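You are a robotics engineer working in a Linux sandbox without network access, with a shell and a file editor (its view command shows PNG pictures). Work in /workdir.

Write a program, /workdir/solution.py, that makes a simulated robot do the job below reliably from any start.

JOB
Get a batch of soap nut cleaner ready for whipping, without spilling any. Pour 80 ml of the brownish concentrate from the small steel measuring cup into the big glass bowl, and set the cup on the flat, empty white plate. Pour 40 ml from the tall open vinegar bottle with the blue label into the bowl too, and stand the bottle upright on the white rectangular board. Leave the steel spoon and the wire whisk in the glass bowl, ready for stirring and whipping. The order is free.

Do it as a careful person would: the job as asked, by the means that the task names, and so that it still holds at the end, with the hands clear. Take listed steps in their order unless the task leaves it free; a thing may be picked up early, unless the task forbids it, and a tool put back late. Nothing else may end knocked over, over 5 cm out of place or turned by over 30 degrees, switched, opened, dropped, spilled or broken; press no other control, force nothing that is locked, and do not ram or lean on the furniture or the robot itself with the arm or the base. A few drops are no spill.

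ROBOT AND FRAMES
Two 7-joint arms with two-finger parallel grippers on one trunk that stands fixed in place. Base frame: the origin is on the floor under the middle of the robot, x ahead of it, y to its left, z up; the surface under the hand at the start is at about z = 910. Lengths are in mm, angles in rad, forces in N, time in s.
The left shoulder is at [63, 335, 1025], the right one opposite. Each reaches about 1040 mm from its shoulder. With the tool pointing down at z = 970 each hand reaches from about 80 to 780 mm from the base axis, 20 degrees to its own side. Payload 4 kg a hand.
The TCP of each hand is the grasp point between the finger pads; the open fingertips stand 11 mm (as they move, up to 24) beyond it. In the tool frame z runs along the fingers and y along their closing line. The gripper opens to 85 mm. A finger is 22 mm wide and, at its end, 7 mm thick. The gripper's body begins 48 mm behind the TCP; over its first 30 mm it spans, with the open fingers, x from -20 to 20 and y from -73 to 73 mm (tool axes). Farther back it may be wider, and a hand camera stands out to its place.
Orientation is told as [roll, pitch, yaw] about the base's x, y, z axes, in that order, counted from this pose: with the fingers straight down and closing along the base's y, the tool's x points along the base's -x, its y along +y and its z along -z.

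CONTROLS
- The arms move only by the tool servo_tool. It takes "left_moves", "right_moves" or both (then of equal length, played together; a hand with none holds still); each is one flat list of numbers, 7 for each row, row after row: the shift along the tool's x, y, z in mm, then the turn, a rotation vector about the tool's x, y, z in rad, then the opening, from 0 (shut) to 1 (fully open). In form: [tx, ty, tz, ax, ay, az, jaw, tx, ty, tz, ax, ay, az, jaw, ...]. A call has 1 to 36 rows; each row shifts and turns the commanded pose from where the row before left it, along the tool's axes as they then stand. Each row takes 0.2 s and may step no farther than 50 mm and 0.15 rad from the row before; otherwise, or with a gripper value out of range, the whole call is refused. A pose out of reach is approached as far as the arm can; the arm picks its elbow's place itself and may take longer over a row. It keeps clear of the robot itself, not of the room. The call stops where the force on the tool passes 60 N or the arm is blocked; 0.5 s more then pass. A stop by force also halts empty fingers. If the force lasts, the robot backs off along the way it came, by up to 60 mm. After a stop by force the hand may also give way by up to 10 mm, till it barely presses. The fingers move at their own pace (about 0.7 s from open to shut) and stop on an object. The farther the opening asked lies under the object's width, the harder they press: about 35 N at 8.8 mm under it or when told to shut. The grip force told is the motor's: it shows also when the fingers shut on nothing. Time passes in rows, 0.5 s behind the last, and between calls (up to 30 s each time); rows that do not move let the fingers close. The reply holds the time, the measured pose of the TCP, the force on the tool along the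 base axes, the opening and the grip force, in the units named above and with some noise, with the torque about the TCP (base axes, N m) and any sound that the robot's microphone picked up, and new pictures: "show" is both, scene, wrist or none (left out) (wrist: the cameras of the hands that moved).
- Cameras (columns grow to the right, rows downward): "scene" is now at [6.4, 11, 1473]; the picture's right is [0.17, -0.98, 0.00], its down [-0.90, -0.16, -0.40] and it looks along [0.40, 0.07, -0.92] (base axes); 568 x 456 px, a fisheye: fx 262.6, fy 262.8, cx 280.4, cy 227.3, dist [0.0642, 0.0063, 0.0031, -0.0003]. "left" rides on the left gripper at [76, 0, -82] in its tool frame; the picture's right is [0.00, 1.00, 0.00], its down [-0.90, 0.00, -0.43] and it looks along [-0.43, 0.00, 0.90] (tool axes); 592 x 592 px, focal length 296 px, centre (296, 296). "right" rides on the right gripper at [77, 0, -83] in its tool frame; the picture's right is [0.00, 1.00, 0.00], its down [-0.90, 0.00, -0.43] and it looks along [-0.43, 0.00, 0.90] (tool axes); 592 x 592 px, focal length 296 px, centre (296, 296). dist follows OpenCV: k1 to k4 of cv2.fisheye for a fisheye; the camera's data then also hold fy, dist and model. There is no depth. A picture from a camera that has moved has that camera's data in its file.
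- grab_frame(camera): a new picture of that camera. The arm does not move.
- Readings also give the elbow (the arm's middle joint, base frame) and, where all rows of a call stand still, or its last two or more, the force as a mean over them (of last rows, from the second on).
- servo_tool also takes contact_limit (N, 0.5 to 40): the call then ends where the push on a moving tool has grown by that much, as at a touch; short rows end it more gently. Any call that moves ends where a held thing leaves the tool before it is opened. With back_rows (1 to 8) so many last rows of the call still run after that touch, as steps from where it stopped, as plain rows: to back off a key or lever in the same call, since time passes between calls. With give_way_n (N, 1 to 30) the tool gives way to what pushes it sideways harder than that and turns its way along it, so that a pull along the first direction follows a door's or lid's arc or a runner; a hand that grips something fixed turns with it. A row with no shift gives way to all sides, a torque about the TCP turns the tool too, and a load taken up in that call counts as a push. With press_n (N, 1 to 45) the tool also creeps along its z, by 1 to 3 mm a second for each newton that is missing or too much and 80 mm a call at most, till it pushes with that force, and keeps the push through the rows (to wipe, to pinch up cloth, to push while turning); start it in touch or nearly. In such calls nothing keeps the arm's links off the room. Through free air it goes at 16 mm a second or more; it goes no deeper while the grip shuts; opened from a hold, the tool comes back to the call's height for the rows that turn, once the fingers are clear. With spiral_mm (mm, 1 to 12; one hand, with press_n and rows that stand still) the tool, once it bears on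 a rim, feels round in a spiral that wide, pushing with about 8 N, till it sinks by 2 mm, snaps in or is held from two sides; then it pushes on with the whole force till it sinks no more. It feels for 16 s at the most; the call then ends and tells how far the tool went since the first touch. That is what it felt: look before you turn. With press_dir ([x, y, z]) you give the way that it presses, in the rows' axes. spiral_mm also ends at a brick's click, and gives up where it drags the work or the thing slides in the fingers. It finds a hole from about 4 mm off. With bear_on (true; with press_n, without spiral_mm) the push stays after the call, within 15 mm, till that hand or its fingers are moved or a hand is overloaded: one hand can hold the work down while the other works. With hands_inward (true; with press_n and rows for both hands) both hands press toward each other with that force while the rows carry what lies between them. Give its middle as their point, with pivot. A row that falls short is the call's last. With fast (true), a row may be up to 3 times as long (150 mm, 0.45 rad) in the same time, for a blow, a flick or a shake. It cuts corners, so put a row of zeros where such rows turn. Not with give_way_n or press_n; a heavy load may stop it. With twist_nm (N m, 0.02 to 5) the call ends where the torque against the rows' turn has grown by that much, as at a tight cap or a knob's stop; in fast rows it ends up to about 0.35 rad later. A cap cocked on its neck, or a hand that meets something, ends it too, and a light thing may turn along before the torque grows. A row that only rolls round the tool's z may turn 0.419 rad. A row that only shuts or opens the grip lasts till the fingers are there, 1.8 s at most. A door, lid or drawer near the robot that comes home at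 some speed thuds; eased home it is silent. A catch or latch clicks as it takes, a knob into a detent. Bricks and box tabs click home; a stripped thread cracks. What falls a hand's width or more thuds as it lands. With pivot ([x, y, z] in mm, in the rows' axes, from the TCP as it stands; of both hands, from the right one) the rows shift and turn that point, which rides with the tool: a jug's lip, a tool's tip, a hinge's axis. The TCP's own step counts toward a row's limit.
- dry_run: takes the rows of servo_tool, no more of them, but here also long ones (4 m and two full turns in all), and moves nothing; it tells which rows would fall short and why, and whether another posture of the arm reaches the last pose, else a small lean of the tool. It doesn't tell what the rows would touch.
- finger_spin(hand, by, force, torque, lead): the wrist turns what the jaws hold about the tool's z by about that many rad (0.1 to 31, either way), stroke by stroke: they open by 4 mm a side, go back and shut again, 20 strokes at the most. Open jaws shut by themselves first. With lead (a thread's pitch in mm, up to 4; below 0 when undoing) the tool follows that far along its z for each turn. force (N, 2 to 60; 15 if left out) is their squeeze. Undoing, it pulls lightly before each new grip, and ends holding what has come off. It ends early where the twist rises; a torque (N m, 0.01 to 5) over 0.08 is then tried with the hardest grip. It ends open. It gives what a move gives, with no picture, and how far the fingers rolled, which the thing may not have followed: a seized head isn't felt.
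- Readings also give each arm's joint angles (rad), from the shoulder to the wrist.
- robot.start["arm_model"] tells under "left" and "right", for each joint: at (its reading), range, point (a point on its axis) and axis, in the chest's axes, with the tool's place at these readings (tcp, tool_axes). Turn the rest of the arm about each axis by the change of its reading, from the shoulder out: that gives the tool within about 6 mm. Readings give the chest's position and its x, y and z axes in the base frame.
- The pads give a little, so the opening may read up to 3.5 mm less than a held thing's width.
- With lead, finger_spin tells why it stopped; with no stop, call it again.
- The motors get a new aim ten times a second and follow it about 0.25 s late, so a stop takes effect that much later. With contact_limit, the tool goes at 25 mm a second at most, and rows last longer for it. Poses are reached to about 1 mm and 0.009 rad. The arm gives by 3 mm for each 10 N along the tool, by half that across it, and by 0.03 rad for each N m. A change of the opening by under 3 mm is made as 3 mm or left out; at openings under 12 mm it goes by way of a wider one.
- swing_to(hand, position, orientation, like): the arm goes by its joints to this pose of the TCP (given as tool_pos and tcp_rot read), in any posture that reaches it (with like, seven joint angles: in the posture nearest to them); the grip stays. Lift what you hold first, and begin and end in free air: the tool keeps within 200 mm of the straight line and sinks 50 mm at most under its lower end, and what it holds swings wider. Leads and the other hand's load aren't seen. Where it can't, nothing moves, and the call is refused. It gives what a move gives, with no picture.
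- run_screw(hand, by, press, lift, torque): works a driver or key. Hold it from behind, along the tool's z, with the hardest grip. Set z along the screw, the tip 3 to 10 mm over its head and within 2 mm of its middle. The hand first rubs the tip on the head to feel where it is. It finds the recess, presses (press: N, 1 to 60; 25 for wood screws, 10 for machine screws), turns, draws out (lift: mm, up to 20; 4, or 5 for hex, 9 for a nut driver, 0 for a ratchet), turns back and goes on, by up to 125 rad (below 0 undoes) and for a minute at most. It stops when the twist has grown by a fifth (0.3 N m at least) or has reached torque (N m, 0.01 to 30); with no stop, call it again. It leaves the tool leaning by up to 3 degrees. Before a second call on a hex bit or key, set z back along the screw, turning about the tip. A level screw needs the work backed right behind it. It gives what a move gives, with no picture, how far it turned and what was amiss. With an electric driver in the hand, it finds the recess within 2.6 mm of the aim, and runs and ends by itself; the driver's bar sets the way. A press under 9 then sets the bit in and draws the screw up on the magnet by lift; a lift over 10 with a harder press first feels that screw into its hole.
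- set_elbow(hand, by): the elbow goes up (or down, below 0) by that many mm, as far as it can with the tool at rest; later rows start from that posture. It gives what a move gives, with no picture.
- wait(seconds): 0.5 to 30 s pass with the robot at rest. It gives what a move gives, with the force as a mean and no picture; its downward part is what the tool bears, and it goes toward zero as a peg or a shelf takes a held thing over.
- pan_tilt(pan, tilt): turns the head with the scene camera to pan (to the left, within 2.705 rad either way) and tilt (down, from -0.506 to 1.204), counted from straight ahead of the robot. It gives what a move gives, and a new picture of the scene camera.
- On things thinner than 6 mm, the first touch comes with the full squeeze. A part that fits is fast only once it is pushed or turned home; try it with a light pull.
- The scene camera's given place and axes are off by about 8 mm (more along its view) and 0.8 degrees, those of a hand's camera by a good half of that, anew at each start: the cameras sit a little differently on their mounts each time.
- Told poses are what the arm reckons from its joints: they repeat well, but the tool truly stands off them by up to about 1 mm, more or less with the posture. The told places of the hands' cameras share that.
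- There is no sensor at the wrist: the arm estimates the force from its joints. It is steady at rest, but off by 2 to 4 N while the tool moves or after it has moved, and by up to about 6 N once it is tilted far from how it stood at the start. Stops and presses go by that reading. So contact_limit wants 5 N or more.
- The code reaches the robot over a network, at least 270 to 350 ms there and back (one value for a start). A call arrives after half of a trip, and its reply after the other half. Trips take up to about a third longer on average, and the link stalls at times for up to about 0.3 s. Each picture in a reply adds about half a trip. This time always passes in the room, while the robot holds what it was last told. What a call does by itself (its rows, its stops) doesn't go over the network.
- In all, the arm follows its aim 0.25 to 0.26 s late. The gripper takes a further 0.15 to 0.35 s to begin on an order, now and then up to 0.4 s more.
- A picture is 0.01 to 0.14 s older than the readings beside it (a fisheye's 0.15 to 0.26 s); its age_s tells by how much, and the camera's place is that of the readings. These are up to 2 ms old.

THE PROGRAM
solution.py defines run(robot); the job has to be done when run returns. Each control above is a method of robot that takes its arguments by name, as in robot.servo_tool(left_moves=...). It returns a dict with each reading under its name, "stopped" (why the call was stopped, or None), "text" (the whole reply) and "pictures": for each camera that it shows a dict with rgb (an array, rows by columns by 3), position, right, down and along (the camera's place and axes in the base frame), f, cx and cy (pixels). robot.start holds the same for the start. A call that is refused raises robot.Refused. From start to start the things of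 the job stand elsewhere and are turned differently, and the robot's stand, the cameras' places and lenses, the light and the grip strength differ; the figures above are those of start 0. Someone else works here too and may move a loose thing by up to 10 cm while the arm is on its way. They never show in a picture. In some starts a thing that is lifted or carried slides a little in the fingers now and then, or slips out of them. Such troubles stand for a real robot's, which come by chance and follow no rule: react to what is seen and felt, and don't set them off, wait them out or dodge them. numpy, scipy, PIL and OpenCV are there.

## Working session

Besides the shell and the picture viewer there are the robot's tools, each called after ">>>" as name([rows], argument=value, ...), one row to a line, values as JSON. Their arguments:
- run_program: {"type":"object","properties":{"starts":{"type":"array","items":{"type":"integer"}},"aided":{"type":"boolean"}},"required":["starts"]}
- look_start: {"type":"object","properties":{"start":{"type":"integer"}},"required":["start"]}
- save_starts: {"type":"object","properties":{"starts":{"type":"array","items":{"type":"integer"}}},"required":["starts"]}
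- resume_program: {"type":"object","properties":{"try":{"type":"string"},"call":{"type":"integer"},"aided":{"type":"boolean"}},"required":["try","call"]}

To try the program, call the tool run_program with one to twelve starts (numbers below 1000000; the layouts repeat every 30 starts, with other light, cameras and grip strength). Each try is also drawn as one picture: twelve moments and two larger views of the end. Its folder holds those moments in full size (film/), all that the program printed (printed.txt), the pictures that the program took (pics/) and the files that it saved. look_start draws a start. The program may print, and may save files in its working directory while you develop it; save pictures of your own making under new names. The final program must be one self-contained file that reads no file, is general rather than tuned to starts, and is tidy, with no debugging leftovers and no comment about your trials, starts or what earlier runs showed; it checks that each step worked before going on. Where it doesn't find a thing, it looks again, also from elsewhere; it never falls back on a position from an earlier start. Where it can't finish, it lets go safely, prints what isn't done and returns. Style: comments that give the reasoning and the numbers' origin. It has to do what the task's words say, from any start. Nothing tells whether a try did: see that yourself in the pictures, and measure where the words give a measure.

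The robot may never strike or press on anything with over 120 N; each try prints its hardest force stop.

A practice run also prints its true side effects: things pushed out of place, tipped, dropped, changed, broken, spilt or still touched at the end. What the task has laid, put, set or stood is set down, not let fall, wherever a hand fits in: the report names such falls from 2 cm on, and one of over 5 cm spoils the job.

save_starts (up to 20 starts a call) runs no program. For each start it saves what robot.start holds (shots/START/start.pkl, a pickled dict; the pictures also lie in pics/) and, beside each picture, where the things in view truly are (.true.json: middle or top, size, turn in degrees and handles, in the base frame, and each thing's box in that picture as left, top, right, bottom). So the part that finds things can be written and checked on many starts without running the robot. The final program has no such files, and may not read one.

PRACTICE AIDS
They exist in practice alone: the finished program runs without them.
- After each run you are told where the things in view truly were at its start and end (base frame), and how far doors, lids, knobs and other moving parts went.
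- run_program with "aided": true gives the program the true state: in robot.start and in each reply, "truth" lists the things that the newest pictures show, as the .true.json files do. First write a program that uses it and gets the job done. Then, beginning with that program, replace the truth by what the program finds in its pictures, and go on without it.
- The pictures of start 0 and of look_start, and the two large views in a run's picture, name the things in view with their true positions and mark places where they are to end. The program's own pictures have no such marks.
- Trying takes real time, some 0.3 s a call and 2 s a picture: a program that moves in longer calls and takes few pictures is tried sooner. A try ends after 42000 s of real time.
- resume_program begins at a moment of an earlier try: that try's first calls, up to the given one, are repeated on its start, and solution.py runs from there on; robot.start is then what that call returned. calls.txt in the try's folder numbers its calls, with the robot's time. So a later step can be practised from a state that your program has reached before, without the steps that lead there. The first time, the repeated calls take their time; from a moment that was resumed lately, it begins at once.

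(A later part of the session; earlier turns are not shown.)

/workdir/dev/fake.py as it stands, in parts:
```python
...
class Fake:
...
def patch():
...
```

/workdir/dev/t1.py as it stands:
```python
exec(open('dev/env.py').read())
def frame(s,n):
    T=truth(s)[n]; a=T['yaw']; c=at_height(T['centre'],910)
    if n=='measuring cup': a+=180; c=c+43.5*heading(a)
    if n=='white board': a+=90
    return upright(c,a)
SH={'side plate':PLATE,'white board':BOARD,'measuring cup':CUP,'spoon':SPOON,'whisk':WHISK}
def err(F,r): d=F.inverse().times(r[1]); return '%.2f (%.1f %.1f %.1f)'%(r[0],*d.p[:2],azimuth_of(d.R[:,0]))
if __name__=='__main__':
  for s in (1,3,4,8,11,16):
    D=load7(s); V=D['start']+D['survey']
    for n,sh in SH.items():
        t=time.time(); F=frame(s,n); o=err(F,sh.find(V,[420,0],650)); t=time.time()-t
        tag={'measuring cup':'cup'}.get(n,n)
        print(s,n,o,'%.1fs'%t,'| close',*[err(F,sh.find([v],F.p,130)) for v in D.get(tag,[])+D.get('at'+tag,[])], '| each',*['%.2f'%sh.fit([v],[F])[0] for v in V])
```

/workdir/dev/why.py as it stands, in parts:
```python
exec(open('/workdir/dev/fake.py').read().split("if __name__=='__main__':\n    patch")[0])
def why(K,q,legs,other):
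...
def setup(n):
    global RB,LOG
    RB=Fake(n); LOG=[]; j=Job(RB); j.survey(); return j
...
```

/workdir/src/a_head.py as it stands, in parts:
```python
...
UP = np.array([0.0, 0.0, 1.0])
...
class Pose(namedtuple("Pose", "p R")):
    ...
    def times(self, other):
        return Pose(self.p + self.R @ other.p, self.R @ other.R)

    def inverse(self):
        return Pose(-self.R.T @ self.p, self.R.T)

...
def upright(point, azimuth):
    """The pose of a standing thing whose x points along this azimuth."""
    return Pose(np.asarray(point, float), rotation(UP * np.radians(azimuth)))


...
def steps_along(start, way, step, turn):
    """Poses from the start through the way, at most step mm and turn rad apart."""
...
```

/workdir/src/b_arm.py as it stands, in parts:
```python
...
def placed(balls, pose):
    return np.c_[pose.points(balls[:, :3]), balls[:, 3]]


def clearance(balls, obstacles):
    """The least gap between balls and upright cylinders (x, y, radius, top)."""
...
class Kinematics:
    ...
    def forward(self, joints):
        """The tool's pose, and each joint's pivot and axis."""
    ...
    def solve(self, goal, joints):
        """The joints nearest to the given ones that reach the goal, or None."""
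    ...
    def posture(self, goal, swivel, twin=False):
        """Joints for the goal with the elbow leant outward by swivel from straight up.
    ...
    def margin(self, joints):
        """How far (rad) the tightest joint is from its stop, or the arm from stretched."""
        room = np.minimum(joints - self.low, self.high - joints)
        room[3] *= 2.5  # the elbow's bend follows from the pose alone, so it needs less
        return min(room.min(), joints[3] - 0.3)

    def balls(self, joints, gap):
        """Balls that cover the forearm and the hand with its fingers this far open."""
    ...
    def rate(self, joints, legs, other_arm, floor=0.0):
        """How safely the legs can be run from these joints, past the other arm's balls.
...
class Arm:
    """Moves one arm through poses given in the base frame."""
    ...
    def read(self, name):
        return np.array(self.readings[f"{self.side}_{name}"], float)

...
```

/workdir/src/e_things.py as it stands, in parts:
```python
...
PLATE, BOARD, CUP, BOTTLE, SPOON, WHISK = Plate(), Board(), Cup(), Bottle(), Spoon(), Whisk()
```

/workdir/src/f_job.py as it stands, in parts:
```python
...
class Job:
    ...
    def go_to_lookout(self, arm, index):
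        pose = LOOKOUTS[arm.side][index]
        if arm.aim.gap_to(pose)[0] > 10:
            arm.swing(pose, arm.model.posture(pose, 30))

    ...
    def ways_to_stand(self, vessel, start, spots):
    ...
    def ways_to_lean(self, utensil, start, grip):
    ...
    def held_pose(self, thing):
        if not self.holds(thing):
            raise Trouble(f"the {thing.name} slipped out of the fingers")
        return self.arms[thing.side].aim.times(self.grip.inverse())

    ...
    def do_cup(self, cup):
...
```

```bash
cd /workdir && cat dev/why.py; cat > /tmp/t.py <<'EOF'
__name__='x'; exec(open('/workdir/dev/fake.py').read())
patch(); RB=Fake(20); LOG=[]
j=Job(RB); j.wall=-800; j.bowl=RB.bowl; j.go_to_lookout(j.right,0)
j.places={BOTTLE:upright([481,-91,918],0),SPOON:RB.W[SPOON],WHISK:RB.W[WHISK]}
K=j.left.model; q0=np.array([-1.244,-0.108,-1.414,1.71,-0.108,1.449,1.993]); P=K.forward(q0)[0]; print(K.low,K.high,P.p)
held=upright([352,247,1068],57); grip=held.inverse().times(P)
for lab,legs in j.ways_to_lean(SPOON,held,grip):
    q=q0; pose=P; w=[(9,),(999,)]
    for leg in legs:
        for pose in steps_along(pose,leg.way,40,.15):
            q=K.solve(pose,q)
            if q is None: break
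            B=np.vstack([K.balls(q,leg.gap),placed(leg.load,pose)])
            w[0]=min(w[0],(round(K.margin(q),2),str(q))); c=[clearance(b[None],leg.obstacles) for b in B]; w[1]=min(w[1],(round(min(c)),str(B[np.argmin(c)])))
        if q is None: break
    print(lab,q,w)
EOF
python /tmp/t.py; grep -h "swing_to" runs/01[235]_*/log.txt | awk '{for(i=1;i<=NF;i++) if($i ~ /^q\[/){ if($(i+1)<0.1 || substr($i,3)>0.5) print $5,$7,$8,$9,$i,$(i+1),$(i+2),$(i+3),$(i+4),$(i+5),$(i+6)}}' | sort | head -30
```

```text
exec(open('/workdir/dev/fake.py').read().split("if __name__=='__main__':\n    patch")[0])
def why(K,q,legs,other):
    if q is None: return 'no posture'
    pose=K.forward(q)[0]; o=[]
    for leg in legs:
        m=(9,);c=(999,);b=999
        for wi,g in enumerate(leg.way):
          for pose in steps_along(pose,[g],40,.15):
            q=K.solve(pose,q)
            if q is None: return ' '.join(o)+' FAIL at %d %s'%(wi,g.p.round())
            B=np.vstack([K.balls(q,leg.gap),placed(leg.load,pose)])
            mm=np.minimum(q-K.low,K.high-q); mm[3]=min(mm[3],q[3]-.3); m=min(m,(mm.min(),mm.argmin(),wi))
            cc=clearance(B,leg.obstacles)
            if cc<c[0]: c=(cc,int(np.argmin([clearance(x[None],leg.obstacles) for x in B])),wi)
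            b=min(b,(cdist(B[:,:3],other[:,:3])-B[:,3:]-other[:,3]).min())
        o.append('[m%.2f j%d@%d c%.0f b%d@%d o%.0f]'%(*m,*c,b))
    return ' '.join(o)
def setup(n):
    global RB,LOG
    RB=Fake(n); LOG=[]; j=Job(RB); j.survey(); return j
patch()
[-3.05 -2.2  -3.05  0.03 -3.05 -2.04 -3.05] [3.05 2.2  3.05 2.53 3.05 2.04 3.05] [ 340.59  229.39 1093.91]
(0, 0) [-1.84 -1.07 -1.4   1.48 -1.27  1.09  0.31] [(np.float64(0.27), '[-1.96 -0.69 -1.3   1.54 -0.68  1.77  0.59]'), (-13, '[ 148.71  -31.09 1221.92   85.  ]')]
(0, 0) [-2.07 -0.57 -2.34  1.49 -0.17  0.58  5.91] [(np.float64(-3.18), '[-2.36 -0.18 -2.42  1.55 -0.12  1.46  6.23]'), (23, '[ 496.59   97.5  1062.82   17.  ]')]
(-30, 0) [-1.95 -0.81 -1.71  1.56 -1.37  1.02  0.99] [(np.float64(0.36), '[-1.9  -0.59 -1.42  1.54 -0.58  1.68  0.97]'), (-2, '[ 120.25  110.01 1378.39   85.  ]')]
(-30, 0) [-2.41 -0.45 -2.69  1.57 -0.59  0.52  6.84] [(np.float64(-3.79), '[-2.41 -0.45 -2.69  1.57 -0.59  0.52  6.84]'), (23, '[ 502.07  117.95 1062.82   17.  ]')]
(30, 15) [-1.83 -1.21 -1.2   1.58 -1.38  1.2  -0.02] [(np.float64(0.18), '[-2.02 -0.79 -1.17  1.55 -0.75  1.86  0.2 ]'), (-2, '[ 119.26  110.7  1378.97   85.  ]')]
(30, 15) [-1.98 -0.57 -2.21  1.58 -0.11  0.54  5.46] [(np.float64(-2.69), '[-2.31 -0.17 -2.33  1.56 -0.13  1.46  5.75]'), (12, '[ 138.02  110.12 1375.12   85.  ]')]
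```

```bash
cd /workdir && cat > /tmp/t.py <<'EOF'
exec(open('/workdir/dev/why.py').read())
class Stop(Exception): pass
def re_(s): raise Stop
Arm.raise_elbow=re_; _p=print; print=lambda *a,**k:None if str(a[0]).startswith('Poured') else _p(*a,**k)
for n in range(int(sys.argv[1]),30,2):
    j=setup(n); j.wall+=10
    try: j.do_cup(CUP)
    except Stop: pass
    K=j.right.model; O=j.left.model.balls(j.left.joints,85); o=[]
    for sw in (28,22,16):
        q=K.posture(j.right.aim,sw)
        if K.forward(q)[1][3,2]<j.right.read('elbow')[2]+10: q=j.right.joints
        opts=list(j.ways_to_stand(CUP,j.held_pose(CUP),[j.places[PLATE].p+6*UP])); r=[]
        for g,l in opts:
            r.append(K.rate(q,l,O,max([.1]+r)))
            if r[-1]>=.65: break
        k=int(np.argmax(r)); o.append('%.2f#%d'%(r[k],k))
        if r[k]<.65: o.append(why(K,q,opts[k][1],O))
    print(n,*o,flush=True)
EOF
export OMP_NUM_THREADS=1; (python /tmp/t.py 0 >v/u0.txt & python /tmp/t.py 1 > v/u1.txt; wait); cat v/u0.txt v/u1.txt | sort -n | cut -c1-400
```

```text
0 1.00#0 1.00#0 1.00#0
1 0.90#3 0.82#3 0.75#3
2 1.00#21 0.55#21 [m0.25 j3@2 c27 b18@2 o155] [m0.19 j3@0 c16 b18@0 o457] [m0.19 j3@0 c8 b18@1 o416] 0.48#14 [m0.21 j3@2 c43 b28@1 o155] [m0.14 j3@0 c52 b23@0 o709] [m0.14 j3@0 c7 b23@2 o713]
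3 0.66#2 1.00#4 1.00#4
4 1.00#0 1.00#0 1.00#0
5 0.77#4 0.70#4 1.00#6
6 0.99#2 1.00#2 1.00#2
7 1.00#0 1.00#0 1.00#0
8 1.00#0 1.00#0 1.00#0
9 1.00#3 1.00#3 1.00#3
10 1.00#0 1.00#0 1.00#0
11 0.99#1 1.00#1 1.00#1
12 1.00#0 1.00#0 1.00#0
13 0.99#3 1.00#3 1.00#3
14 1.00#10 1.00#10 1.00#21
15 1.00#2 1.00#2 1.00#2
16 1.00#0 1.00#0 0.95#0
17 1.00#2 1.00#2 0.98#2
18 1.00#3 1.00#3 1.00#3
19 0.05#26 [m-0.04 j5@1 c57 b23@1 o146] [m0.17 j3@0 c57 b23@0 o634] [m0.17 j3@0 c-28 b23@2 o645] 0.06#32 [m0.02 j6@2 c29 b23@2 o146] [m-0.15 j6@0 c14 b23@0 o393] [m-0.15 j6@0 c-4 b23@1 o332] 0.10#31 [m0.03 j3@2 c1 b21@2 o146] [m-0.06 j3@0 c-11 b20@0 o505] [m-0.06 j3@0 c-33 b22@2 o496]
20 1.00#0 1.00#0 0.92#0
21 0.67#3 0.67#3 0.68#3
22 1.00#0 1.00#0 1.00#0
23 1.00#1 1.00#1 1.00#1
24 0.99#3 1.00#3 1.00#3
25 1.00#0 1.00#0 1.00#0
26 1.00#21 0.42#13 [m0.21 j3@2 c43 b24@1 o162] [m0.14 j3@0 c84 b23@0 o621] [m0.14 j3@0 c6 b23@2 o626] 0.42#13 [m0.20 j3@2 c43 b24@1 o162] [m0.13 j3@0 c84 b23@0 o621] [m0.13 j3@0 c6 b23@2 o626]
27 1.00#1 1.00#1 1.00#1
28 0.99#3 0.91#3 0.84#3
29 1.00#0 1.00#0 1.00#0
```

```bash
cd /workdir && cat src/*.py > solution.py && wc -l src/*.py && cat src/a_head.py src/b_arm.py
```

```text
  134 src/a_head.py
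  243 src/b_arm.py
  134 src/c_camera.py
  222 src/d_find.py
  205 src/e_things.py
  531 src/f_job.py
 1469 total
"""Gets a batch of soap nut cleaner ready for whipping.

The right hand pours, first from the measuring cup and then from the bottle.
Meanwhile the left hand's camera watches the liquid in the bowl: the bowl
flares, so the width of the surface tells how much has arrived, however full
the vessel was.  The left hand then leans the spoon and the whisk in the bowl.
They go in last because they would hide the surface.

Lengths are in mm, volumes in ml and angles in degrees unless marked otherwise.
"""
import itertools
from collections import namedtuple

import cv2
import numpy as np
from scipy import ndimage
from scipy.optimize import least_squares
from scipy.spatial.distance import cdist
from scipy.spatial.transform import Rotation

# The things' shapes, measured on rectified pictures of the hand cameras.
COUNTER = 910.0
BOARD_TOP = COUNTER + 8
BOARD_HALF = np.array([150.0, 180.0])
BOWL_RADIUS, BOWL_TOP = 124.0, BOARD_TOP + 105
PLATE_RADIUS, PLATE_HEIGHT = 99.5, 19.0
CUP_RADIUS, CUP_HEIGHT = 39.0, 52.0
BOTTLE_RADIUS, BOTTLE_HEIGHT = 33.0, 233.0

UP = np.array([0.0, 0.0, 1.0])
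TOOL_DOWN = np.diag([-1.0, 1.0, -1.0])  # the tool's axes at roll = pitch = yaw = 0
# A swing may sink by 50 mm; from here the fingers still pass over the bottle.
SWING_HEIGHT = COUNTER + BOTTLE_HEIGHT + 95
# Someone may move a thing by 100 mm; this far it is looked for around its last place.
NUDGE = 130


class Trouble(Exception):
    """A step could not be done as planned."""


# ---------------------------------------------------------------- geometry

def unit(vector):
    return np.asarray(vector, float) / np.linalg.norm(vector)


def heading(azimuth):
    """The level unit vector at this angle from the base's x."""
    return np.array([np.cos(np.radians(azimuth)), np.sin(np.radians(azimuth)), 0.0])


def azimuth_of(vector):
    return float(np.degrees(np.arctan2(vector[1], vector[0])))


def wrapped(angle):
    return (angle + 180) % 360 - 180


def at_height(point, z):
    return np.array([point[0], point[1], z], float)


def apart(a, b):
    """The distance of two points seen from above."""
    return float(np.hypot(a[0] - b[0], a[1] - b[1]))


def rotation(rotvec):
    return cv2.Rodrigues(np.asarray(rotvec, float))[0]


def rotvec_of(matrix):
    return Rotation.from_matrix(matrix).as_rotvec()


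def tipped(azimuth, angle):
    """The rotation that leans an upright thing's top toward this azimuth."""
    return rotation(heading(azimuth + 90) * np.radians(angle))


class Pose(namedtuple("Pose", "p R")):
    """A place and three axes (the columns of R)."""

    def times(self, other):
        return Pose(self.p + self.R @ other.p, self.R @ other.R)

    def inverse(self):
        return Pose(-self.R.T @ self.p, self.R.T)

    def points(self, local):
        return np.asarray(local, float) @ self.R.T + self.p

    def shifted(self, by):
        return Pose(self.p + by, self.R)

    def at_height(self, z):
        return Pose(at_height(self.p, z), self.R)

    def gap_to(self, other):
        """How far the other pose is away, in mm and in rad."""
        return np.linalg.norm(other.p - self.p), np.linalg.norm(rotvec_of(self.R.T @ other.R))


def upright(point, azimuth):
    """The pose of a standing thing whose x points along this azimuth."""
    return Pose(np.asarray(point, float), rotation(UP * np.radians(azimuth)))


def tool_pose(point, azimuth, dip, camera_on_top=True):
    """The fingers point along the azimuth and dip that far under the horizon."""
    level, dip = heading(azimuth), np.radians(dip)
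    z = level * np.cos(dip) - UP * np.sin(dip)
    x = (level * np.sin(dip) + UP * np.cos(dip)) * (1 if camera_on_top else -1)
    return Pose(np.asarray(point, float), np.column_stack([x, np.cross(z, x), z]))


def camera_pose(point, azimuth, dip):
    """The tool pose that puts the hand's camera at this point."""
    pose = tool_pose(point, azimuth, dip)
    return pose.shifted(-pose.R @ [77.0, 0.0, -83.0])


def steps_along(start, way, step, turn):
    """Poses from the start through the way, at most step mm and turn rad apart."""
    for goal in way:
        spin = rotvec_of(start.R.T @ goal.R)
        count = int(max(np.linalg.norm(goal.p - start.p) / step, np.linalg.norm(spin) / turn)) + 1
        for share in np.arange(1, count + 1) / count:
            yield Pose(start.p + share * (goal.p - start.p), start.R @ rotation(share * spin))
        start = goal


# ---------------------------------------------------------------- the arms

# Balls (x, y, z, radius in the tool frame) that cover knuckles, palm, wrist
# and the camera's housing.
HAND_BALLS = np.array(
    [[0, y, -62, 22] for y in (-52, 52)] + [[0, y, -90, 22] for y in (-40, 40)]
    + [[0, 0, -80, 32], [0, 0, -120, 42]] + [[0, 0, z, 48] for z in (-170, -215, -260, -310)]
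    + [[80, y, -95, 22] for y in (-45, -15, 15, 45)], float)
FOREARM_RADII = [85, 65, 55, 55, 55, 55]  # from the elbow, whose housing stands out, to the wrist

# A stretch of a plan: tool poses, what to keep off, the fingers' gap, and balls
# (in the tool frame) that cover what they hold.
Leg = namedtuple("Leg", "way obstacles gap load", defaults=(85, np.zeros((0, 4))))


def placed(balls, pose):
    return np.c_[pose.points(balls[:, :3]), balls[:, 3]]


def clearance(balls, obstacles):
    """The least gap between balls and upright cylinders (x, y, radius, top)."""
    obstacles = np.asarray(obstacles, float)
    beside = np.linalg.norm(balls[:, None, :2] - obstacles[:, :2], axis=2) - obstacles[:, 2]
    above = balls[:, None, 2] - obstacles[:, 3]
    outside = np.hypot(np.maximum(beside, 0), np.maximum(above, 0))
    return float((outside + np.minimum(np.maximum(beside, above), 0) - balls[:, None, 3]).min())


class Kinematics:
    """Foretells the postures that rows lead to.

    The robot keeps clear of itself only, and its elbow may drift into a joint's
    stop halfway through a pour, so whole ways are tried on this model first.
    """

    def __init__(self, start, side):
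        model = start["arm_model"][side]
        chest = np.array(start["chest position"])
        self.home = np.array(model["at"])
        self.low, self.high = np.array(model["range"]).T
        self.pivots = np.array(model["point"]) + chest
        self.axes = np.array([unit(axis) for axis in model["axis"]])
        self.tool = Pose(np.array(model["tcp"]) + chest, np.array(model["tool_axes"]).T)

    def forward(self, joints):
        """The tool's pose, and each joint's pivot and axis."""
        turn, shift, pivots, axes = np.eye(3), np.zeros(3), [], []
        for pivot, axis, angle in zip(self.pivots, self.axes, joints - self.home):
            pivots.append(turn @ pivot + shift)
            axes.append(turn @ axis)
            turn = turn @ rotation(axis * angle)
            shift = pivots[-1] - turn @ pivot
        return Pose(shift, turn).times(self.tool), np.array(pivots), np.array(axes)

    def solve(self, goal, joints):
        """The joints nearest to the given ones that reach the goal, or None."""
        for _ in range(12):
            pose, pivots, axes = self.forward(joints)
            # 300 mm, the hand's length, weigh as much as one rad.
            error = np.r_[(goal.p - pose.p) / 300, rotvec_of(goal.R @ pose.R.T)]
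            if np.linalg.norm(error) < 0.004:
                return joints
            jacobian = np.vstack([np.cross(axes, pose.p - pivots).T / 300, axes.T])
            change = jacobian.T @ np.linalg.solve(jacobian @ jacobian.T + 1e-3 * np.eye(6), error)
            joints = joints + change * min(1, 0.4 / np.abs(change).max())
        return None

    def posture(self, goal, swivel, twin=False):
        """Joints for the goal with the elbow leant outward by swivel from straight up.

        Shoulder and wrist are nearly ball joints of z-y-z angles, which gives
        a first guess in closed form.  Its twin has the first joint half a turn on.
        """
        shoulder, elbow, wrist = self.pivots[[1, 3, 5]]
        upper, fore = np.linalg.norm(elbow - shoulder), np.linalg.norm(wrist - elbow)
        span = goal.p - goal.R[:, 2] * np.linalg.norm(self.tool.p - wrist) - shoulder
        cosine = (span @ span - upper ** 2 - fore ** 2) / (2 * upper * fore)
        if abs(cosine) >= 1:
            return None
        bend, along = np.arccos(cosine), unit(span)
        lean = rotation(-along * np.radians(swivel) * np.sign(shoulder[1]))
        hinge = lean @ unit(np.cross(UP, along))
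        rise = np.arctan2(fore * np.sin(bend), upper + fore * cosine)
        link = rotation(-hinge * rise) @ along
        arm = np.column_stack([np.cross(hinge, link), hinge, link])
        signs = np.ones(7)
        links = [UP, elbow - shoulder, wrist - elbow, self.tool.R[:, 2]]
        signs[::2] = np.sign((self.axes[::2] * links).sum(axis=1))
        chain = np.eye(3)
        for index, angle in enumerate(signs * self.home):
            chain = chain @ rotation([0, angle, 0] if index % 2 else [0, 0, angle])
        hand = (arm @ rotation([0, bend, 0])).T @ goal.R @ self.tool.R.T @ chain
        first, last = Rotation.from_matrix([arm, hand]).as_euler("ZYZ")
        if twin:
            first = first * [1, -1, 1] - np.pi * np.sign(first) * [1, 0, 1]
        return self.solve(goal, signs * np.r_[first, bend, last])

    def margin(self, joints):
        """How far (rad) the tightest joint is from its stop, or the arm from stretched."""
        room = np.minimum(joints - self.low, self.high - joints)
        room[3] *= 2.5  # the elbow's bend follows from the pose alone, so it needs less
        return min(room.min(), joints[3] - 0.3)

    def balls(self, joints, gap):
        """Balls that cover the forearm and the hand with its fingers this far open."""
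        pose, pivots, _ = self.forward(joints)
        tip = np.interp(gap, [20, 85], [12, 2])  # the tips come forward as they shut
        fingers = [[0, side * (gap / 2 + out), z, radius] for side in (-1, 1)
                   for out, z, radius in ((2, tip, 11), (10, -27, 16))]
        forearm = np.c_[np.linspace(pivots[3], pivots[5], 6), FOREARM_RADII]
        return np.vstack([placed(np.vstack([HAND_BALLS, fingers]), pose), forearm])

    def rate(self, joints, legs, other_arm, floor=0.0):
        """How safely the legs can be run from these joints, past the other arm's balls.

        1 stands for 0.3 rad of room in every joint and 15 mm around arm and
        load, 0 or less for a way that fails.  Gives up once under the floor.
        """
        if joints is None:
            return -1.0
        pose, worst = self.forward(joints)[0], 1.0
        for leg in legs:
            for pose in steps_along(pose, leg.way, 40, 0.15):
                joints = self.solve(pose, joints)
                if joints is None:
                    return -1.0
                balls = np.vstack([self.balls(joints, leg.gap), placed(leg.load, pose)])
                between = cdist(balls[:, :3], other_arm[:, :3]) - balls[:, 3:] - other_arm[:, 3]
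                room = min(clearance(balls, leg.obstacles), between.min() - 10)
                worst = min(worst, self.margin(joints) / 0.3, room / 15)
                if worst <= floor:
                    return worst
        return worst


class Arm:
    """Moves one arm through poses given in the base frame."""

    def __init__(self, robot, side, readings):
        self.robot, self.side, self.readings = robot, side, readings
        self.model, self.camera = Kinematics(robot.start, side), Camera(robot, side)
        self.opening, self.gripping = 85.0, False
        self.aim = self.pose

    def read(self, name):
        return np.array(self.readings[f"{self.side}_{name}"], float)

    @property
    def pose(self):
        turn = Rotation.from_euler("xyz", self.read("tcp_rot")).as_matrix()
        return Pose(self.read("tool_pos"), turn @ TOOL_DOWN)

    @property
    def joints(self):
        return self.read("joint angles")

    @property
    def gap(self):
        return float(self.read("finger_gap"))

    def play(self, rows, **options):
        """Runs the rows and tells why they stopped, if they did."""
        for first in range(0, len(rows), 36):
            moves = [float(value) for row in rows[first:first + 36] for value in row]
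            self.readings.update(self.robot.servo_tool(**{f"{self.side}_moves": moves}, **options))
            if self.readings["stopped"]:
                break
        return self.readings["stopped"]

    def rows(self, start, way, step, turn):
        rows = []
        for pose in steps_along(start, way, step, turn):
            change = start.inverse().times(pose)
            rows.append([*change.p, *rotvec_of(change.R), self.opening / 85])
            start = pose
        return rows

    def try_move(self, *way, step=40.0, turn=0.13, **options):
        """Goes along the way, by default just under a row's limits; tells why it stopped."""
        stopped = self.play(self.rows(self.aim, way, step, turn), **options)
        # Rows count from the commanded pose, which is lost after a stop or a miss.
        shift, spin = self.pose.gap_to(way[-1])
        self.aim = self.pose if stopped or shift > 4 or spin > 0.03 else way[-1]
        return stopped

    def move(self, *way, **options):
        stopped = self.try_move(*way, **options)
        shift, spin = self.pose.gap_to(way[-1])
        if stopped or shift > 8 or spin > 0.06:  # twice what the bottle's weight bends the arm
            raise Trouble(f"the {self.side} arm ended {shift:.0f} mm short ({stopped})")

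    def high_over(self, pose):
        """A pose to swing to or from.  That high, the wrist can't point the fingers inward."""
        out = (pose.p - self.model.pivots[1]) * [1, 1, 0]
        lean = (np.interp(np.linalg.norm(out), [200, 450], [5, 25])
                * np.interp(pose.R[:, 2] @ unit(out), [-0.5, 0.1, 0.35], [1.5, 1, 0]))
        ahead = max(0, 300 - np.linalg.norm(out))  # nor may it be over the shoulder
        return Pose(at_height(pose.p, SWING_HEIGHT) + [ahead, 0, 0] - 2 * lean * unit(out),
                    tipped(azimuth_of(-out), lean) @ pose.R)

    def swing(self, pose, joints):
        if self.gripping:
            raise Trouble(f"the {self.side} hand must be empty to swing")
        if self.aim.p[2] < SWING_HEIGHT - 25:
            clear = self.aim.at_height(max(self.aim.p[2], BOWL_TOP + 90))
            self.try_move(clear, self.high_over(clear))  # the wrist's stop may end this early
        if self.aim.p[2] < SWING_HEIGHT - 60:
            raise Trouble(f"the {self.side} arm does not get high enough to swing")
        angles = Rotation.from_matrix(pose.R @ TOOL_DOWN).as_euler("xyz")
        for _ in range(4):
            try:
                self.readings.update(self.robot.swing_to(
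                    hand=self.side, position=pose.p.tolist(), orientation=angles.tolist(),
                    like=joints.tolist()))
            except self.robot.Refused:  # from a step further on, its search may find a way
                self.try_move(next(steps_along(self.aim, [pose], 40, 0.13)))
            else:
                self.aim = self.pose
                return
        raise Trouble(f"the {self.side} arm finds no way to swing")

    def raise_elbow(self):
        """A pour leaves the elbow hanging outward, from where it would fold toward the wall."""
        joints = self.model.posture(self.aim, 28)
        if joints is not None:
            rise = self.model.forward(joints)[1][3, 2] - self.read("elbow")[2]
            if rise > 10:
                self.readings.update(self.robot.set_elbow(hand=self.side, by=float(rise)))

    def set_gap(self, gap, gripping=False):
        self.opening, self.gripping = min(gap, 85), gripping
        self.play([[0, 0, 0, 0, 0, 0, self.opening / 85]] * 3)

    def is_loaded(self):
        """Whether anything keeps the fingers apart, once they have had time to shut."""
        if self.gripping:
            self.wait(1.0)
        return self.gripping and self.gap > self.opening + 3

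    def wait(self, seconds):
        self.readings.update(self.robot.wait(seconds=seconds))
```

```bash
cd /workdir && cat src/f_job.py | head -520
```

```text
# ---------------------------------------------------------------- the job

# High poses to look from.  The first two of each hand cover its half of the
# counter and differ enough in turn and height to calibrate its camera.
LOOKOUTS = {
    "left": [camera_pose([340, 440, 1335], 15, 76), camera_pose([450, 300, 1350], -60, 62),
             camera_pose([370, 450, 1350], -65, 62), camera_pose([400, 150, 1350], -80, 62),
             camera_pose([520, 100, 1350], -10, 62)],
    "right": [camera_pose([340, -440, 1335], -15, 76), camera_pose([430, -150, 1350], 60, 62),
              camera_pose([300, -120, 1350], 80, 35), camera_pose([420, -300, 1350], 0, 62),
              camera_pose([330, 30, 1350], 70, 40)],
}
HOVER = 45  # the bottle could sink by 33 mm before the fingers' gap tells of it
CARRY_HEIGHT = BOWL_TOP + HOVER
OVER_BOTTLE = COUNTER + BOTTLE_HEIGHT + 25
# The left camera's heights over the bowl's rim: to gauge, and to stay out of the way.
CLOSE, CLEAR = 172, 300


class Job:
    def __init__(self, robot):
        self.robot, self.readings = robot, dict(robot.start)
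        self.arms = {side: Arm(robot, side, self.readings) for side in LOOKOUTS}
        self.left, self.right = self.arms["left"], self.arms["right"]
        self.bowl = None  # the middle of the liquid's surface
        self.wall = None
        self.scale = None  # what the liquid's measured width has to be multiplied by
        self.places = {}  # where each thing was last seen at rest
        self.grip = None  # the tool's pose in the frame of the thing that it holds
        self.trail = []  # the tool's poses since it lifted that thing
        self.snags = []  # places that the fingertips could not get to
        self.hidden = {}  # how much of the liquid was hidden when a utensil was brought
        self.poured = {CUP: 0.0, BOTTLE: 0.0}

    # ---- looking

    def go_to_lookout(self, arm, index):
        pose = LOOKOUTS[arm.side][index]
        if arm.aim.gap_to(pose)[0] > 10:
            arm.swing(pose, arm.model.posture(pose, 30))

    def survey(self):
        """Calibrates both cameras and notes what they show."""
        views = []
        for arm in self.arms.values():
            views.append(View(self.robot.start["pictures"][arm.side], arm.camera.mount))
            arm.camera.learn_from(views[-1])
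        for arm, index in ((self.right, 0), (self.left, 1), (self.left, 0), (self.right, 1)):
            self.go_to_lookout(arm, index)
            views.append(arm.camera.look())
            arm.camera.learn_from(views[-1])
        self.wall = find_wall(views[2])
        for thing in (BOTTLE, CUP, PLATE, BOARD, SPOON, WHISK):
            self.places[thing] = thing.find_anywhere(views)
        surfaces = [surface for surface in map(find_surface, views[2:]) if surface]
        if not surfaces:
            surfaces = [self.search("left", "bowl", lambda seen: find_surface(seen[-1]))]
        self.bowl = min(surfaces, key=lambda surface: surface.roughness).middle

    def search(self, side, name, find):
        """Looks from one lookout after the other until find makes something of the views."""
        for arm in self.arms.values():
            self.go_to_lookout(arm, 0)
        views = []
        for index in range(len(LOOKOUTS[side])):
            self.go_to_lookout(self.arms[side], index)
            views.append(self.arms[side].camera.look())
            found = index > 0 and find(views[-2:])  # one view alone is fooled too easily
            if found:
                return found
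        raise Trouble(f"the {name} is nowhere to be seen")

    def place_of(self, thing):
        if not self.places.get(thing):
            self.places[thing] = self.search(thing.side, thing.name, thing.find_anywhere)
        return self.places[thing]

    def watch(self, point):
        """Brings the left camera to where it sees a vessel hang over this point."""
        line, above = azimuth_of(point - self.left.model.pivots[1]), at_height(point, 1340)
        poses = [camera_pose(above - distance * heading(line + turn), line + turn, dip)
                 for distance, dip in ((300, 25), (420, 20), (540, 15))
                 for turn in (-20, -10, -35, 0)]
        self.reach(self.left, [(None, [Leg([pose], self.obstacles())]) for pose in poses])

    def watch_bowl(self, height):
        """Brings the left camera this high over the rim, on the side away from the right hand."""
        for _ in range(3):
            # From over the rim, the glass hides none of the surface.
            eye = at_height(self.bowl, BOWL_TOP + height) - 130 * heading(-70)
            pose = camera_pose(eye, -70, 47)
            if self.left.aim.gap_to(pose)[0] > 5:
                self.reach(self.left, [(None, [Leg([pose], self.obstacles())])])
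            before, self.bowl = self.bowl, self.surface().middle
            if apart(before, self.bowl) < 10:
                break

    def surface(self):
        for _ in range(3):
            surface = find_surface(self.left.camera.look(), self.scale or 1.0)
            if surface:
                return surface
            self.left.wait(0.5)
        raise Trouble("the liquid in the bowl can't be seen")

    def volume(self):
        surface = self.surface()
        if apart(surface.middle, self.bowl) > 15:
            self.bowl = surface.middle
            raise Trouble("the bowl was moved")
        return surface.volume

    def calm_volume(self):
        """The volume in the bowl, once two readings agree and so the waves have died."""
        volumes = [self.volume()]
        for _ in range(6):
            self.left.wait(1.0)
            volumes.append(self.volume())
            if abs(volumes[-1] - volumes[-2]) < 0.7:
                break
        return np.mean(volumes[-2:])

    # ---- planning

    def obstacles(self, *but):
        """Upright cylinders for wall, head's mast, liquid, bowl's rim and standing vessels."""
        cylinders = [[0, self.wall + 20 - 1e6, 1e6, 1e6], [0, 0, 80, 1600],
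                     [*self.bowl[:2], 100, self.bowl[2] + 10]]
        cylinders += [[x, y, 9, BOWL_TOP] for x, y, _ in self.bowl + circle(BOWL_RADIUS - 8, 0)]
        for vessel in (CUP, BOTTLE):
            if vessel not in but and self.places.get(vessel) and not self.holds(vessel):
                cylinders += [[x, y, radius, z + radius]
                              for x, y, z, radius in placed(vessel.balls, self.places[vessel])]
        return cylinders

    def choose(self, arm, options, may_swing=False):
        """The first safe one of the (label, legs) options, else the safest that will do.

        Gives it with the swing (pose, joints) that has to come first, or None.
        """
        other = self.left if arm is self.right else self.right
        other_arm = other.model.balls(other.joints, other.gap)
        best_rate, best = 0.1, None
        for label, legs in options:
            first = legs[0].way[0]
            high, (shift, spin) = arm.high_over(first), arm.aim.gap_to(first)
            swings = [None] if not may_swing or (shift < 300 and spin < 0.8) else []
            if may_swing:
                swings += [(high, arm.model.posture(high, *elbow))
                           for elbow in ((40, False), (60, False), (20, False), (40, True))]
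            for swing in swings:
                rate = arm.model.rate(swing[1] if swing else arm.joints, legs, other_arm, best_rate)
                if rate > best_rate:
                    best_rate, best = rate, (label, legs, swing)
                if rate >= 0.65:
                    return best
        if not best:
            raise Trouble(f"the {arm.side} arm has no safe way")
        return best

    def reach(self, arm, options):
        """Takes the empty hand to the first pose of the chosen option and gives its label."""
        label, legs, swing = self.choose(arm, options, may_swing=True)
        if swing:
            arm.swing(*swing)
        arm.move(legs[0].way[0])
        return label

    def carrying(self, thing, grip, poses):
        """The leg that takes a held thing through these poses."""
        return Leg([pose.times(grip) for pose in poses], self.obstacles(thing), thing.width,
                   placed(thing.balls, grip.inverse()))

    def ways_to_lift(self, thing, start, grip):
        yield None, [self.carrying(thing, grip, [start.at_height(CARRY_HEIGHT)])]

    def ways_to_pour(self, vessel, start, grip):
        for height, (toward, aside) in itertools.product((CARRY_HEIGHT, OVER_BOTTLE), vessel.ways):
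            way = toward, aside + azimuth_of(grip.R[:, 2])
            poses = [vessel.pouring(self.bowl, *way, tilt) for tilt in vessel.course[:, 0]]
            there = [start.at_height(height), poses[0].at_height(height), poses[0]]
            yield way, [self.carrying(vessel, grip, there), self.carrying(vessel, grip, poses[1:])]

    def ways_to_stand(self, vessel, start, spots):
        skew = azimuth_of(self.grip.R[:, 2])
        heights = sorted({round(max(start.p[2], spots[0][2] + HOVER)), CARRY_HEIGHT, OVER_BOTTLE})
        for spot, height, azimuth in itertools.product(spots, heights, vessel.headings):
            goal = upright(spot, azimuth - skew)
            there = [start.at_height(height), goal.at_height(height), goal.shifted(HOVER * UP)]
            away = [goal.times(pose) for pose in vessel.approach(skew)[::-1]]
            yield goal, [self.carrying(vessel, self.grip, there),
                         self.carrying(vessel, self.grip, [goal]),
                         Leg(away, self.obstacles(vessel))]

    def ways_to_lean(self, utensil, start, grip):
        # It is turned in front of the bowl and to its left, where its head hits nothing.
        spot = at_height(self.bowl, CARRY_HEIGHT) + [-190, 190, 0]
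        lying = azimuth_of(start.R[:, 0])
        for (outward, roll), long_way in itertools.product(utensil.leanings, (0, 360)):
            turn = wrapped(outward + 180 - lying)
            turn -= long_way * np.sign(turn)
            over = utensil.leaning(self.bowl, outward, roll, utensil.slope / 2).shifted(70 * UP)
            turning = [upright(spot, lying + share * turn) for share in np.linspace(0, 1, 4)]
            there = [start.at_height(CARRY_HEIGHT), *turning, over]
            goal = utensil.leaning(self.bowl, outward, roll, utensil.slope)
            # The last leg lays the load on the rim, so only the hand has to keep clear there.
            down = Leg([goal.shifted(25 * UP).times(grip)], self.obstacles(), utensil.opening)
            yield (outward, roll), [self.carrying(utensil, grip, there), down]

    def ways_to_take(self, thing, place, onward):
        """Approaches to the thing, each with the ways onward that it has to allow."""
        for approach in sorted(thing.approaches(place),
                               key=lambda option: self.crowding(thing, place.times(option[-1]))):
            way = [place.times(pose) for pose in approach]
            there = [Leg(way[:1], self.obstacles()),
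                     Leg(way[1:], self.obstacles(thing), thing.opening)]
            for _, legs in onward(thing, place, approach[-1]):
                yield approach, there + legs

    def crowding(self, thing, tool):
        """Ranks a grip: by how often it snagged, then by how near flat neighbours lie."""
        tips = thing.fingertips(tool)
        rooms = [cdist(tips, self.places[other].points(other.shape.points)).min().round()
                 for other in (BOARD, SPOON, WHISK)
                 if other is not thing and self.places.get(other)]
        # 16 mm around a fingertip's middle, half its width and 5 mm, are ample.
        return sum(cdist(tips, snag).min() < 10 for snag in self.snags), -min([16] + rooms)

    # ---- taking and leaving

    def holds(self, thing):
        arm = self.arms[thing.side]
        # The pads give by up to 3.5 mm.
        return arm.gripping and arm.opening == thing.squeeze and abs(arm.gap - thing.width) < 5

    def held_pose(self, thing):
        if not self.holds(thing):
            raise Trouble(f"the {thing.name} slipped out of the fingers")
        return self.arms[thing.side].aim.times(self.grip.inverse())

    def take(self, thing, onward):
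        """Grips the thing and lifts it, starting over if it is moved, missed or lost."""
        arm = self.arms[thing.side]
        for _ in range(7):
            place = self.place_of(thing)
            approach = self.reach(arm, self.ways_to_take(thing, place, onward))
            seen = self.places[thing] = thing.find([arm.camera.look()], place, NUDGE)
            if not seen or np.any(np.array(seen.gap_to(place)) > [12, 0.1]):
                continue
            passed = []
            if self.close_in(thing, approach, passed) and self.lift(thing):
                return
            back = [pose.at_height(max(pose.p[2], arm.aim.p[2])) for pose in passed[::-1]]
            arm.move(*back, step=15)
            arm.set_gap(85)
        raise Trouble(f"the {thing.name} could not be picked up")

    def close_in(self, thing, approach, passed):
        """Brings the fingers round the thing, as long as it is seen to stay where it was."""
        arm, grip = self.arms[thing.side], approach[-1]
        if thing.opening < 85:
            arm.set_gap(thing.opening)
        for pose in approach[1:]:
            place = self.places[thing]
            passed.append(arm.aim)
            if arm.try_move(place.times(pose), step=10, contact_limit=10):
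                self.snags.append(thing.fingertips(place.times(grip)))
                return False
            if thing is BOTTLE and pose is grip:
                break  # its ring is out of the picture by now
            seen = thing.confirm(arm.camera.look(), place)
            if not seen or abs(seen.times(grip).inverse().times(place.times(grip)).p[1]) > 7:
                return False
            if thing is CUP and pose is not grip:
                self.places[thing] = seen  # the cup leaves the fingers only 3 mm a side
        return True

    def lift(self, thing):
        """Grips and lifts, at first only a little.  What sits badly is put down again."""
        arm, place = self.arms[thing.side], self.places[thing]
        arm.set_gap(thing.squeeze, gripping=True)
        self.grip = place.inverse().times(arm.aim)
        self.trail = [arm.aim.shifted(HOVER * UP), place.at_height(CARRY_HEIGHT).times(self.grip)]

        def rises_to(pose, step):
            return (not arm.try_move(pose, step=step) and self.holds(thing)
                    and not thing.has_sunk(arm.camera.look(), self.held_pose(thing)))

        if self.holds(thing) and rises_to(self.trail[0], 5) and rises_to(self.trail[1], 12):
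            return True
        if arm.is_loaded():
            self.lower(arm, place.times(self.grip))
        self.release(thing)
        return False

    def carry(self, thing, leg):
        """Goes gently, so that nothing slops over."""
        arm = self.arms[thing.side]
        self.trail += steps_along(arm.aim, leg.way, 20, 0.08)
        arm.move(*leg.way, step=20, turn=0.08)
        self.held_pose(thing)

    def hover(self, vessel, spots):
        """Carries the vessel to just over one of the spots; gives the pose it will have there."""
        options = self.ways_to_stand(vessel, self.held_pose(vessel), spots)
        goal, legs, _ = self.choose(self.right, options)
        self.carry(vessel, legs[0])
        self.watch(goal.p)
        return goal

    @staticmethod
    def lower(arm, pose):
        """Goes down to the pose, or until the load bears on something.

        The force reading is rough, so a touch far above the pose has to be felt twice.
        """
        for _ in range(4):
            height = arm.aim.p[2]
            if not arm.try_move(pose, step=2, contact_limit=6):
                return
            arm.move(arm.aim.shifted(2 * UP))  # pressed down, it would spring from opening fingers
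            if arm.aim.p[2] < pose.p[2] + 10 or arm.aim.p[2] > height - 2:
                return

    def release(self, thing):
        arm = self.arms[thing.side]
        if arm.gap + 10 < thing.opening:
            arm.set_gap(arm.gap + 5)  # a thing that leans rights itself between the fingers
        arm.set_gap(thing.opening)

    def leave(self, vessel, goal):
        """Lets go, backs off and looks whether the vessel stands where it should."""
        self.release(vessel)
        approach = vessel.approach(azimuth_of(self.grip.R[:, 2]))
        self.right.move(*map(goal.times, approach[-2::-1]), step=15)
        # On white, the 30 % of an outline's fit that come from the granite are missing.
        self.places[vessel] = vessel.find([self.right.camera.look()], goal, NUDGE, demand=0.7)
        if not self.places[vessel] or apart(self.places[vessel].p, goal.p) > 25:
            raise Trouble(f"the {vessel.name} does not stand where it was put")

    def put_back(self, thing):
        """After trouble, takes a thing that is still held back the way it came."""
        arm, self.places[thing] = self.arms[thing.side], None
        if arm.is_loaded():
            passed = np.argmin([np.dot(arm.aim.gap_to(pose), [1, 100]) for pose in self.trail])
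            if arm is self.right:
                self.go_to_lookout(self.left, 0)
            arm.try_move(*self.trail[passed::-1], step=21, turn=0.09)
            self.lower(arm, arm.aim.at_height(self.trail[0].p[2] - HOVER))
        if arm.opening < 85:
            self.release(thing)
            arm.try_move(arm.aim.shifted(50 * UP - 60 * arm.aim.R[:, 2]), step=20)
            arm.set_gap(85)

    # ---- pouring

    def enough(self, vessel):
        return self.poured[vessel] > vessel.amount - 1.5  # half of the least that a top-up adds

    def pour_from(self, vessel):
        """Takes the vessel and pours what is still missing; it stays in the hand."""
        self.place_of(BOTTLE)  # no hand may go low before this tall thing is known
        self.watch_bowl(CLEAR)
        self.take(vessel, self.ways_to_lift if self.enough(vessel) else self.ways_to_pour)
        if vessel is CUP:  # it is carried close by the bottle, which may have been moved
            seen = BOTTLE.find([self.right.camera.look()], self.places[BOTTLE], NUDGE, demand=1.3)
            self.places[BOTTLE] = seen or self.places[BOTTLE]  # near the cup's way, it shows well
        if not self.enough(vessel):
            self.pour(vessel)
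        self.watch_bowl(CLEAR)

    def pour(self, vessel):
        """Pours until the bowl has gained the vessel's amount; a short pour is topped up."""
        self.watch_bowl(CLOSE)
        # 1 mm of error in the camera's height reads as 8 ml, and the bowl does not flare
        # evenly.  So the gauge is tared on the water before anything is added.
        self.scale = self.scale or np.clip(self.surface().tare_scale, 0.98, 1.02)
        options = self.ways_to_pour(vessel, self.held_pose(vessel), self.grip)
        way, legs, _ = self.choose(self.right, options)
        self.carry(vessel, legs[0])
        self.volume()  # makes sure that the bowl is still there
        tilt = 0.0

        def tip(goal, pace=0.06):
            nonlocal tilt
            tilts = np.linspace(tilt, goal, int(abs(goal - tilt) / 6) + 2)[1:]
            tilt = goal
            poses = [vessel.pouring(self.bowl, *way, angle).times(self.grip) for angle in tilts]
            self.right.move(*poses, step=25, turn=pace)

        try:
            tip(vessel.first_tilt)
            before = self.calm_volume() - self.poured[vessel]
            for _ in range(4):
                running = self.dose(vessel, tip, tilt, before)
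                tip(running - 10)
                self.right.wait(3)  # for the last drops, too
                self.poured[vessel] = self.calm_volume() - before
                if self.enough(vessel):
                    break
                tip(running - 1, pace=0.012)  # any faster, a wave would slop out
        finally:
            if self.holds(vessel):
                tip(0, pace=0.09)
        print(f"Poured {self.poured[vessel]:.0f} ml from the {vessel.name}.")

    def dose(self, vessel, tip, tilt, before):
        """Steers the tilt for a stream that thins toward the end; gives the last tilt."""
        times, gains, steepest = [], [], vessel.course[-1, 0]
        for _ in range(100):
            times.append(self.readings["t"])
            gains.append(self.volume() - before)
            # Waves put single readings off by 3 ml, so a line goes through the last four.
            flow, gain = 0.0, gains[-1]
            if len(times) > 1:
                flow, gain = np.polyfit(np.array(times[-4:]) - times[-1], gains[-4:], 1)
            self.poured[vessel], missing = gain, vessel.amount - gain
            if missing < 0.3 + flow:  # the stream takes a second to stop
                break
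            if tilt >= steepest and len(times) > 3 and flow < 0.1:
                break
            # A reading and a step take under 2 s, so the rest is spread over six of them.
            wanted = np.clip(missing / 12, 0.5, 4)
            step = vessel.course_at(tilt)[2] * min(1, 0.2 + missing / 40)
            tilt = min(tilt + step * np.clip(1.5 * (1 - flow / wanted), -0.5, 1), steepest)
            tip(tilt)
        return tilt

    # ---- leaning

    def hidden_liquid(self):
        self.watch_bowl(CLEAR)
        return hidden_area(self.left.camera.look(), self.bowl)

    def lean(self, utensil):
        """Lays the held utensil on the bowl's rim, flatter if something lies under its head."""
        options = self.ways_to_lean(utensil, self.held_pose(utensil), self.grip)
        leaning, legs, _ = self.choose(self.left, options)
        self.carry(utensil, legs[0])
        over = self.left.aim
        for flatter in (0, 14, 28):
            goal = utensil.leaning(self.bowl, *leaning, utensil.slope - flatter)
            down = [goal.shifted(height * UP).times(self.grip) for height in (25, 2)]
            self.left.try_move(*down, step=5, contact_limit=7)
            if self.held_pose(utensil).p[2] < goal.p[2] + 15:
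                break
            self.left.move(over, step=10)
        else:
            raise Trouble(f"the {utensil.name} met something above the bowl")
        self.left.set_gap(40)  # any wider, a finger would come down on the rim
        self.left.move(self.left.aim.shifted(70 * UP), step=20)
        self.left.set_gap(85)
        self.places[utensil] = None

    # ---- the steps

    def do_cup(self, cup):
        plate = self.place_of(PLATE)
        self.pour_from(cup)
        self.right.raise_elbow()

        def still_under(goal):
            nonlocal plate
            plate = self.places[PLATE] = PLATE.find_covered(self.left.camera.look(), plate)
            if not plate:
                raise Trouble("the plate is not where it was")
            return apart(plate.p, goal.p) < 10

        for _ in range(4):
            goal = self.hover(cup, [plate.p + PLATE.floor * UP])
            if still_under(goal):
                self.lower(self.right, goal.times(self.grip))
                if still_under(goal):
                    return self.leave(cup, goal)
        raise Trouble("the plate does not stay in its place")

    def do_bottle(self, bottle):
        board = self.place_of(BOARD)
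        self.pour_from(bottle)
        board = self.places[BOARD] = BOARD.find_covered(self.left.camera.look(), board)
        if not board:
            raise Trouble("the board is not where it was")
        # The bowl leaves only the corners free.  The one nearest the right arm comes first.
        corners = board.points([[*(signs * (BOARD_HALF - BOTTLE_RADIUS - 9)), BOARD_TOP - COUNTER]
                                for signs in itertools.product((1, -1), repeat=2)])
        shoulder = self.right.model.pivots[1]
        goal = self.hover(bottle, sorted(corners, key=lambda spot: apart(spot, shoulder)))
        self.grip = bottle.grip_seen(self.left.camera.look(), self.right.aim, self.grip)
        self.right.move(goal.shifted(25 * UP).times(self.grip), step=10, turn=0.05)
        self.lower(self.right, goal.times(self.grip))
        self.leave(bottle, goal)

    def do_utensil(self, utensil):
        self.go_to_lookout(self.right, 0)
        before = self.hidden_liquid()
        if before < self.hidden.get(utensil, before) + utensil.hides:  # else it is in already
            self.take(utensil, self.ways_to_lean)
            self.hidden = {utensil: before}
            self.lean(utensil)
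            if self.hidden_liquid() < before + utensil.hides:
                raise Trouble(f"the {utensil.name} did not stay in the bowl")


def run(robot):
    job = Job(robot)
    undone = {CUP: job.do_cup, BOTTLE: job.do_bottle, SPOON: job.do_utensil, WHISK: job.do_utensil}

    def attempt(action, *arguments):
        try:
            action(*arguments)
        except (Trouble, robot.Refused) as trouble:
            print(f"Trouble: {trouble}.")
            return False
        return True

    if attempt(job.survey) or attempt(job.survey):
        # A step that fails is tried again, also after its fellow, which may have been in its way.
        for thing in 3 * [CUP, BOTTLE] + 2 * (3 * [SPOON] + 2 * [WHISK]):
            if thing in undone:
                if attempt(undone[thing], thing):
```

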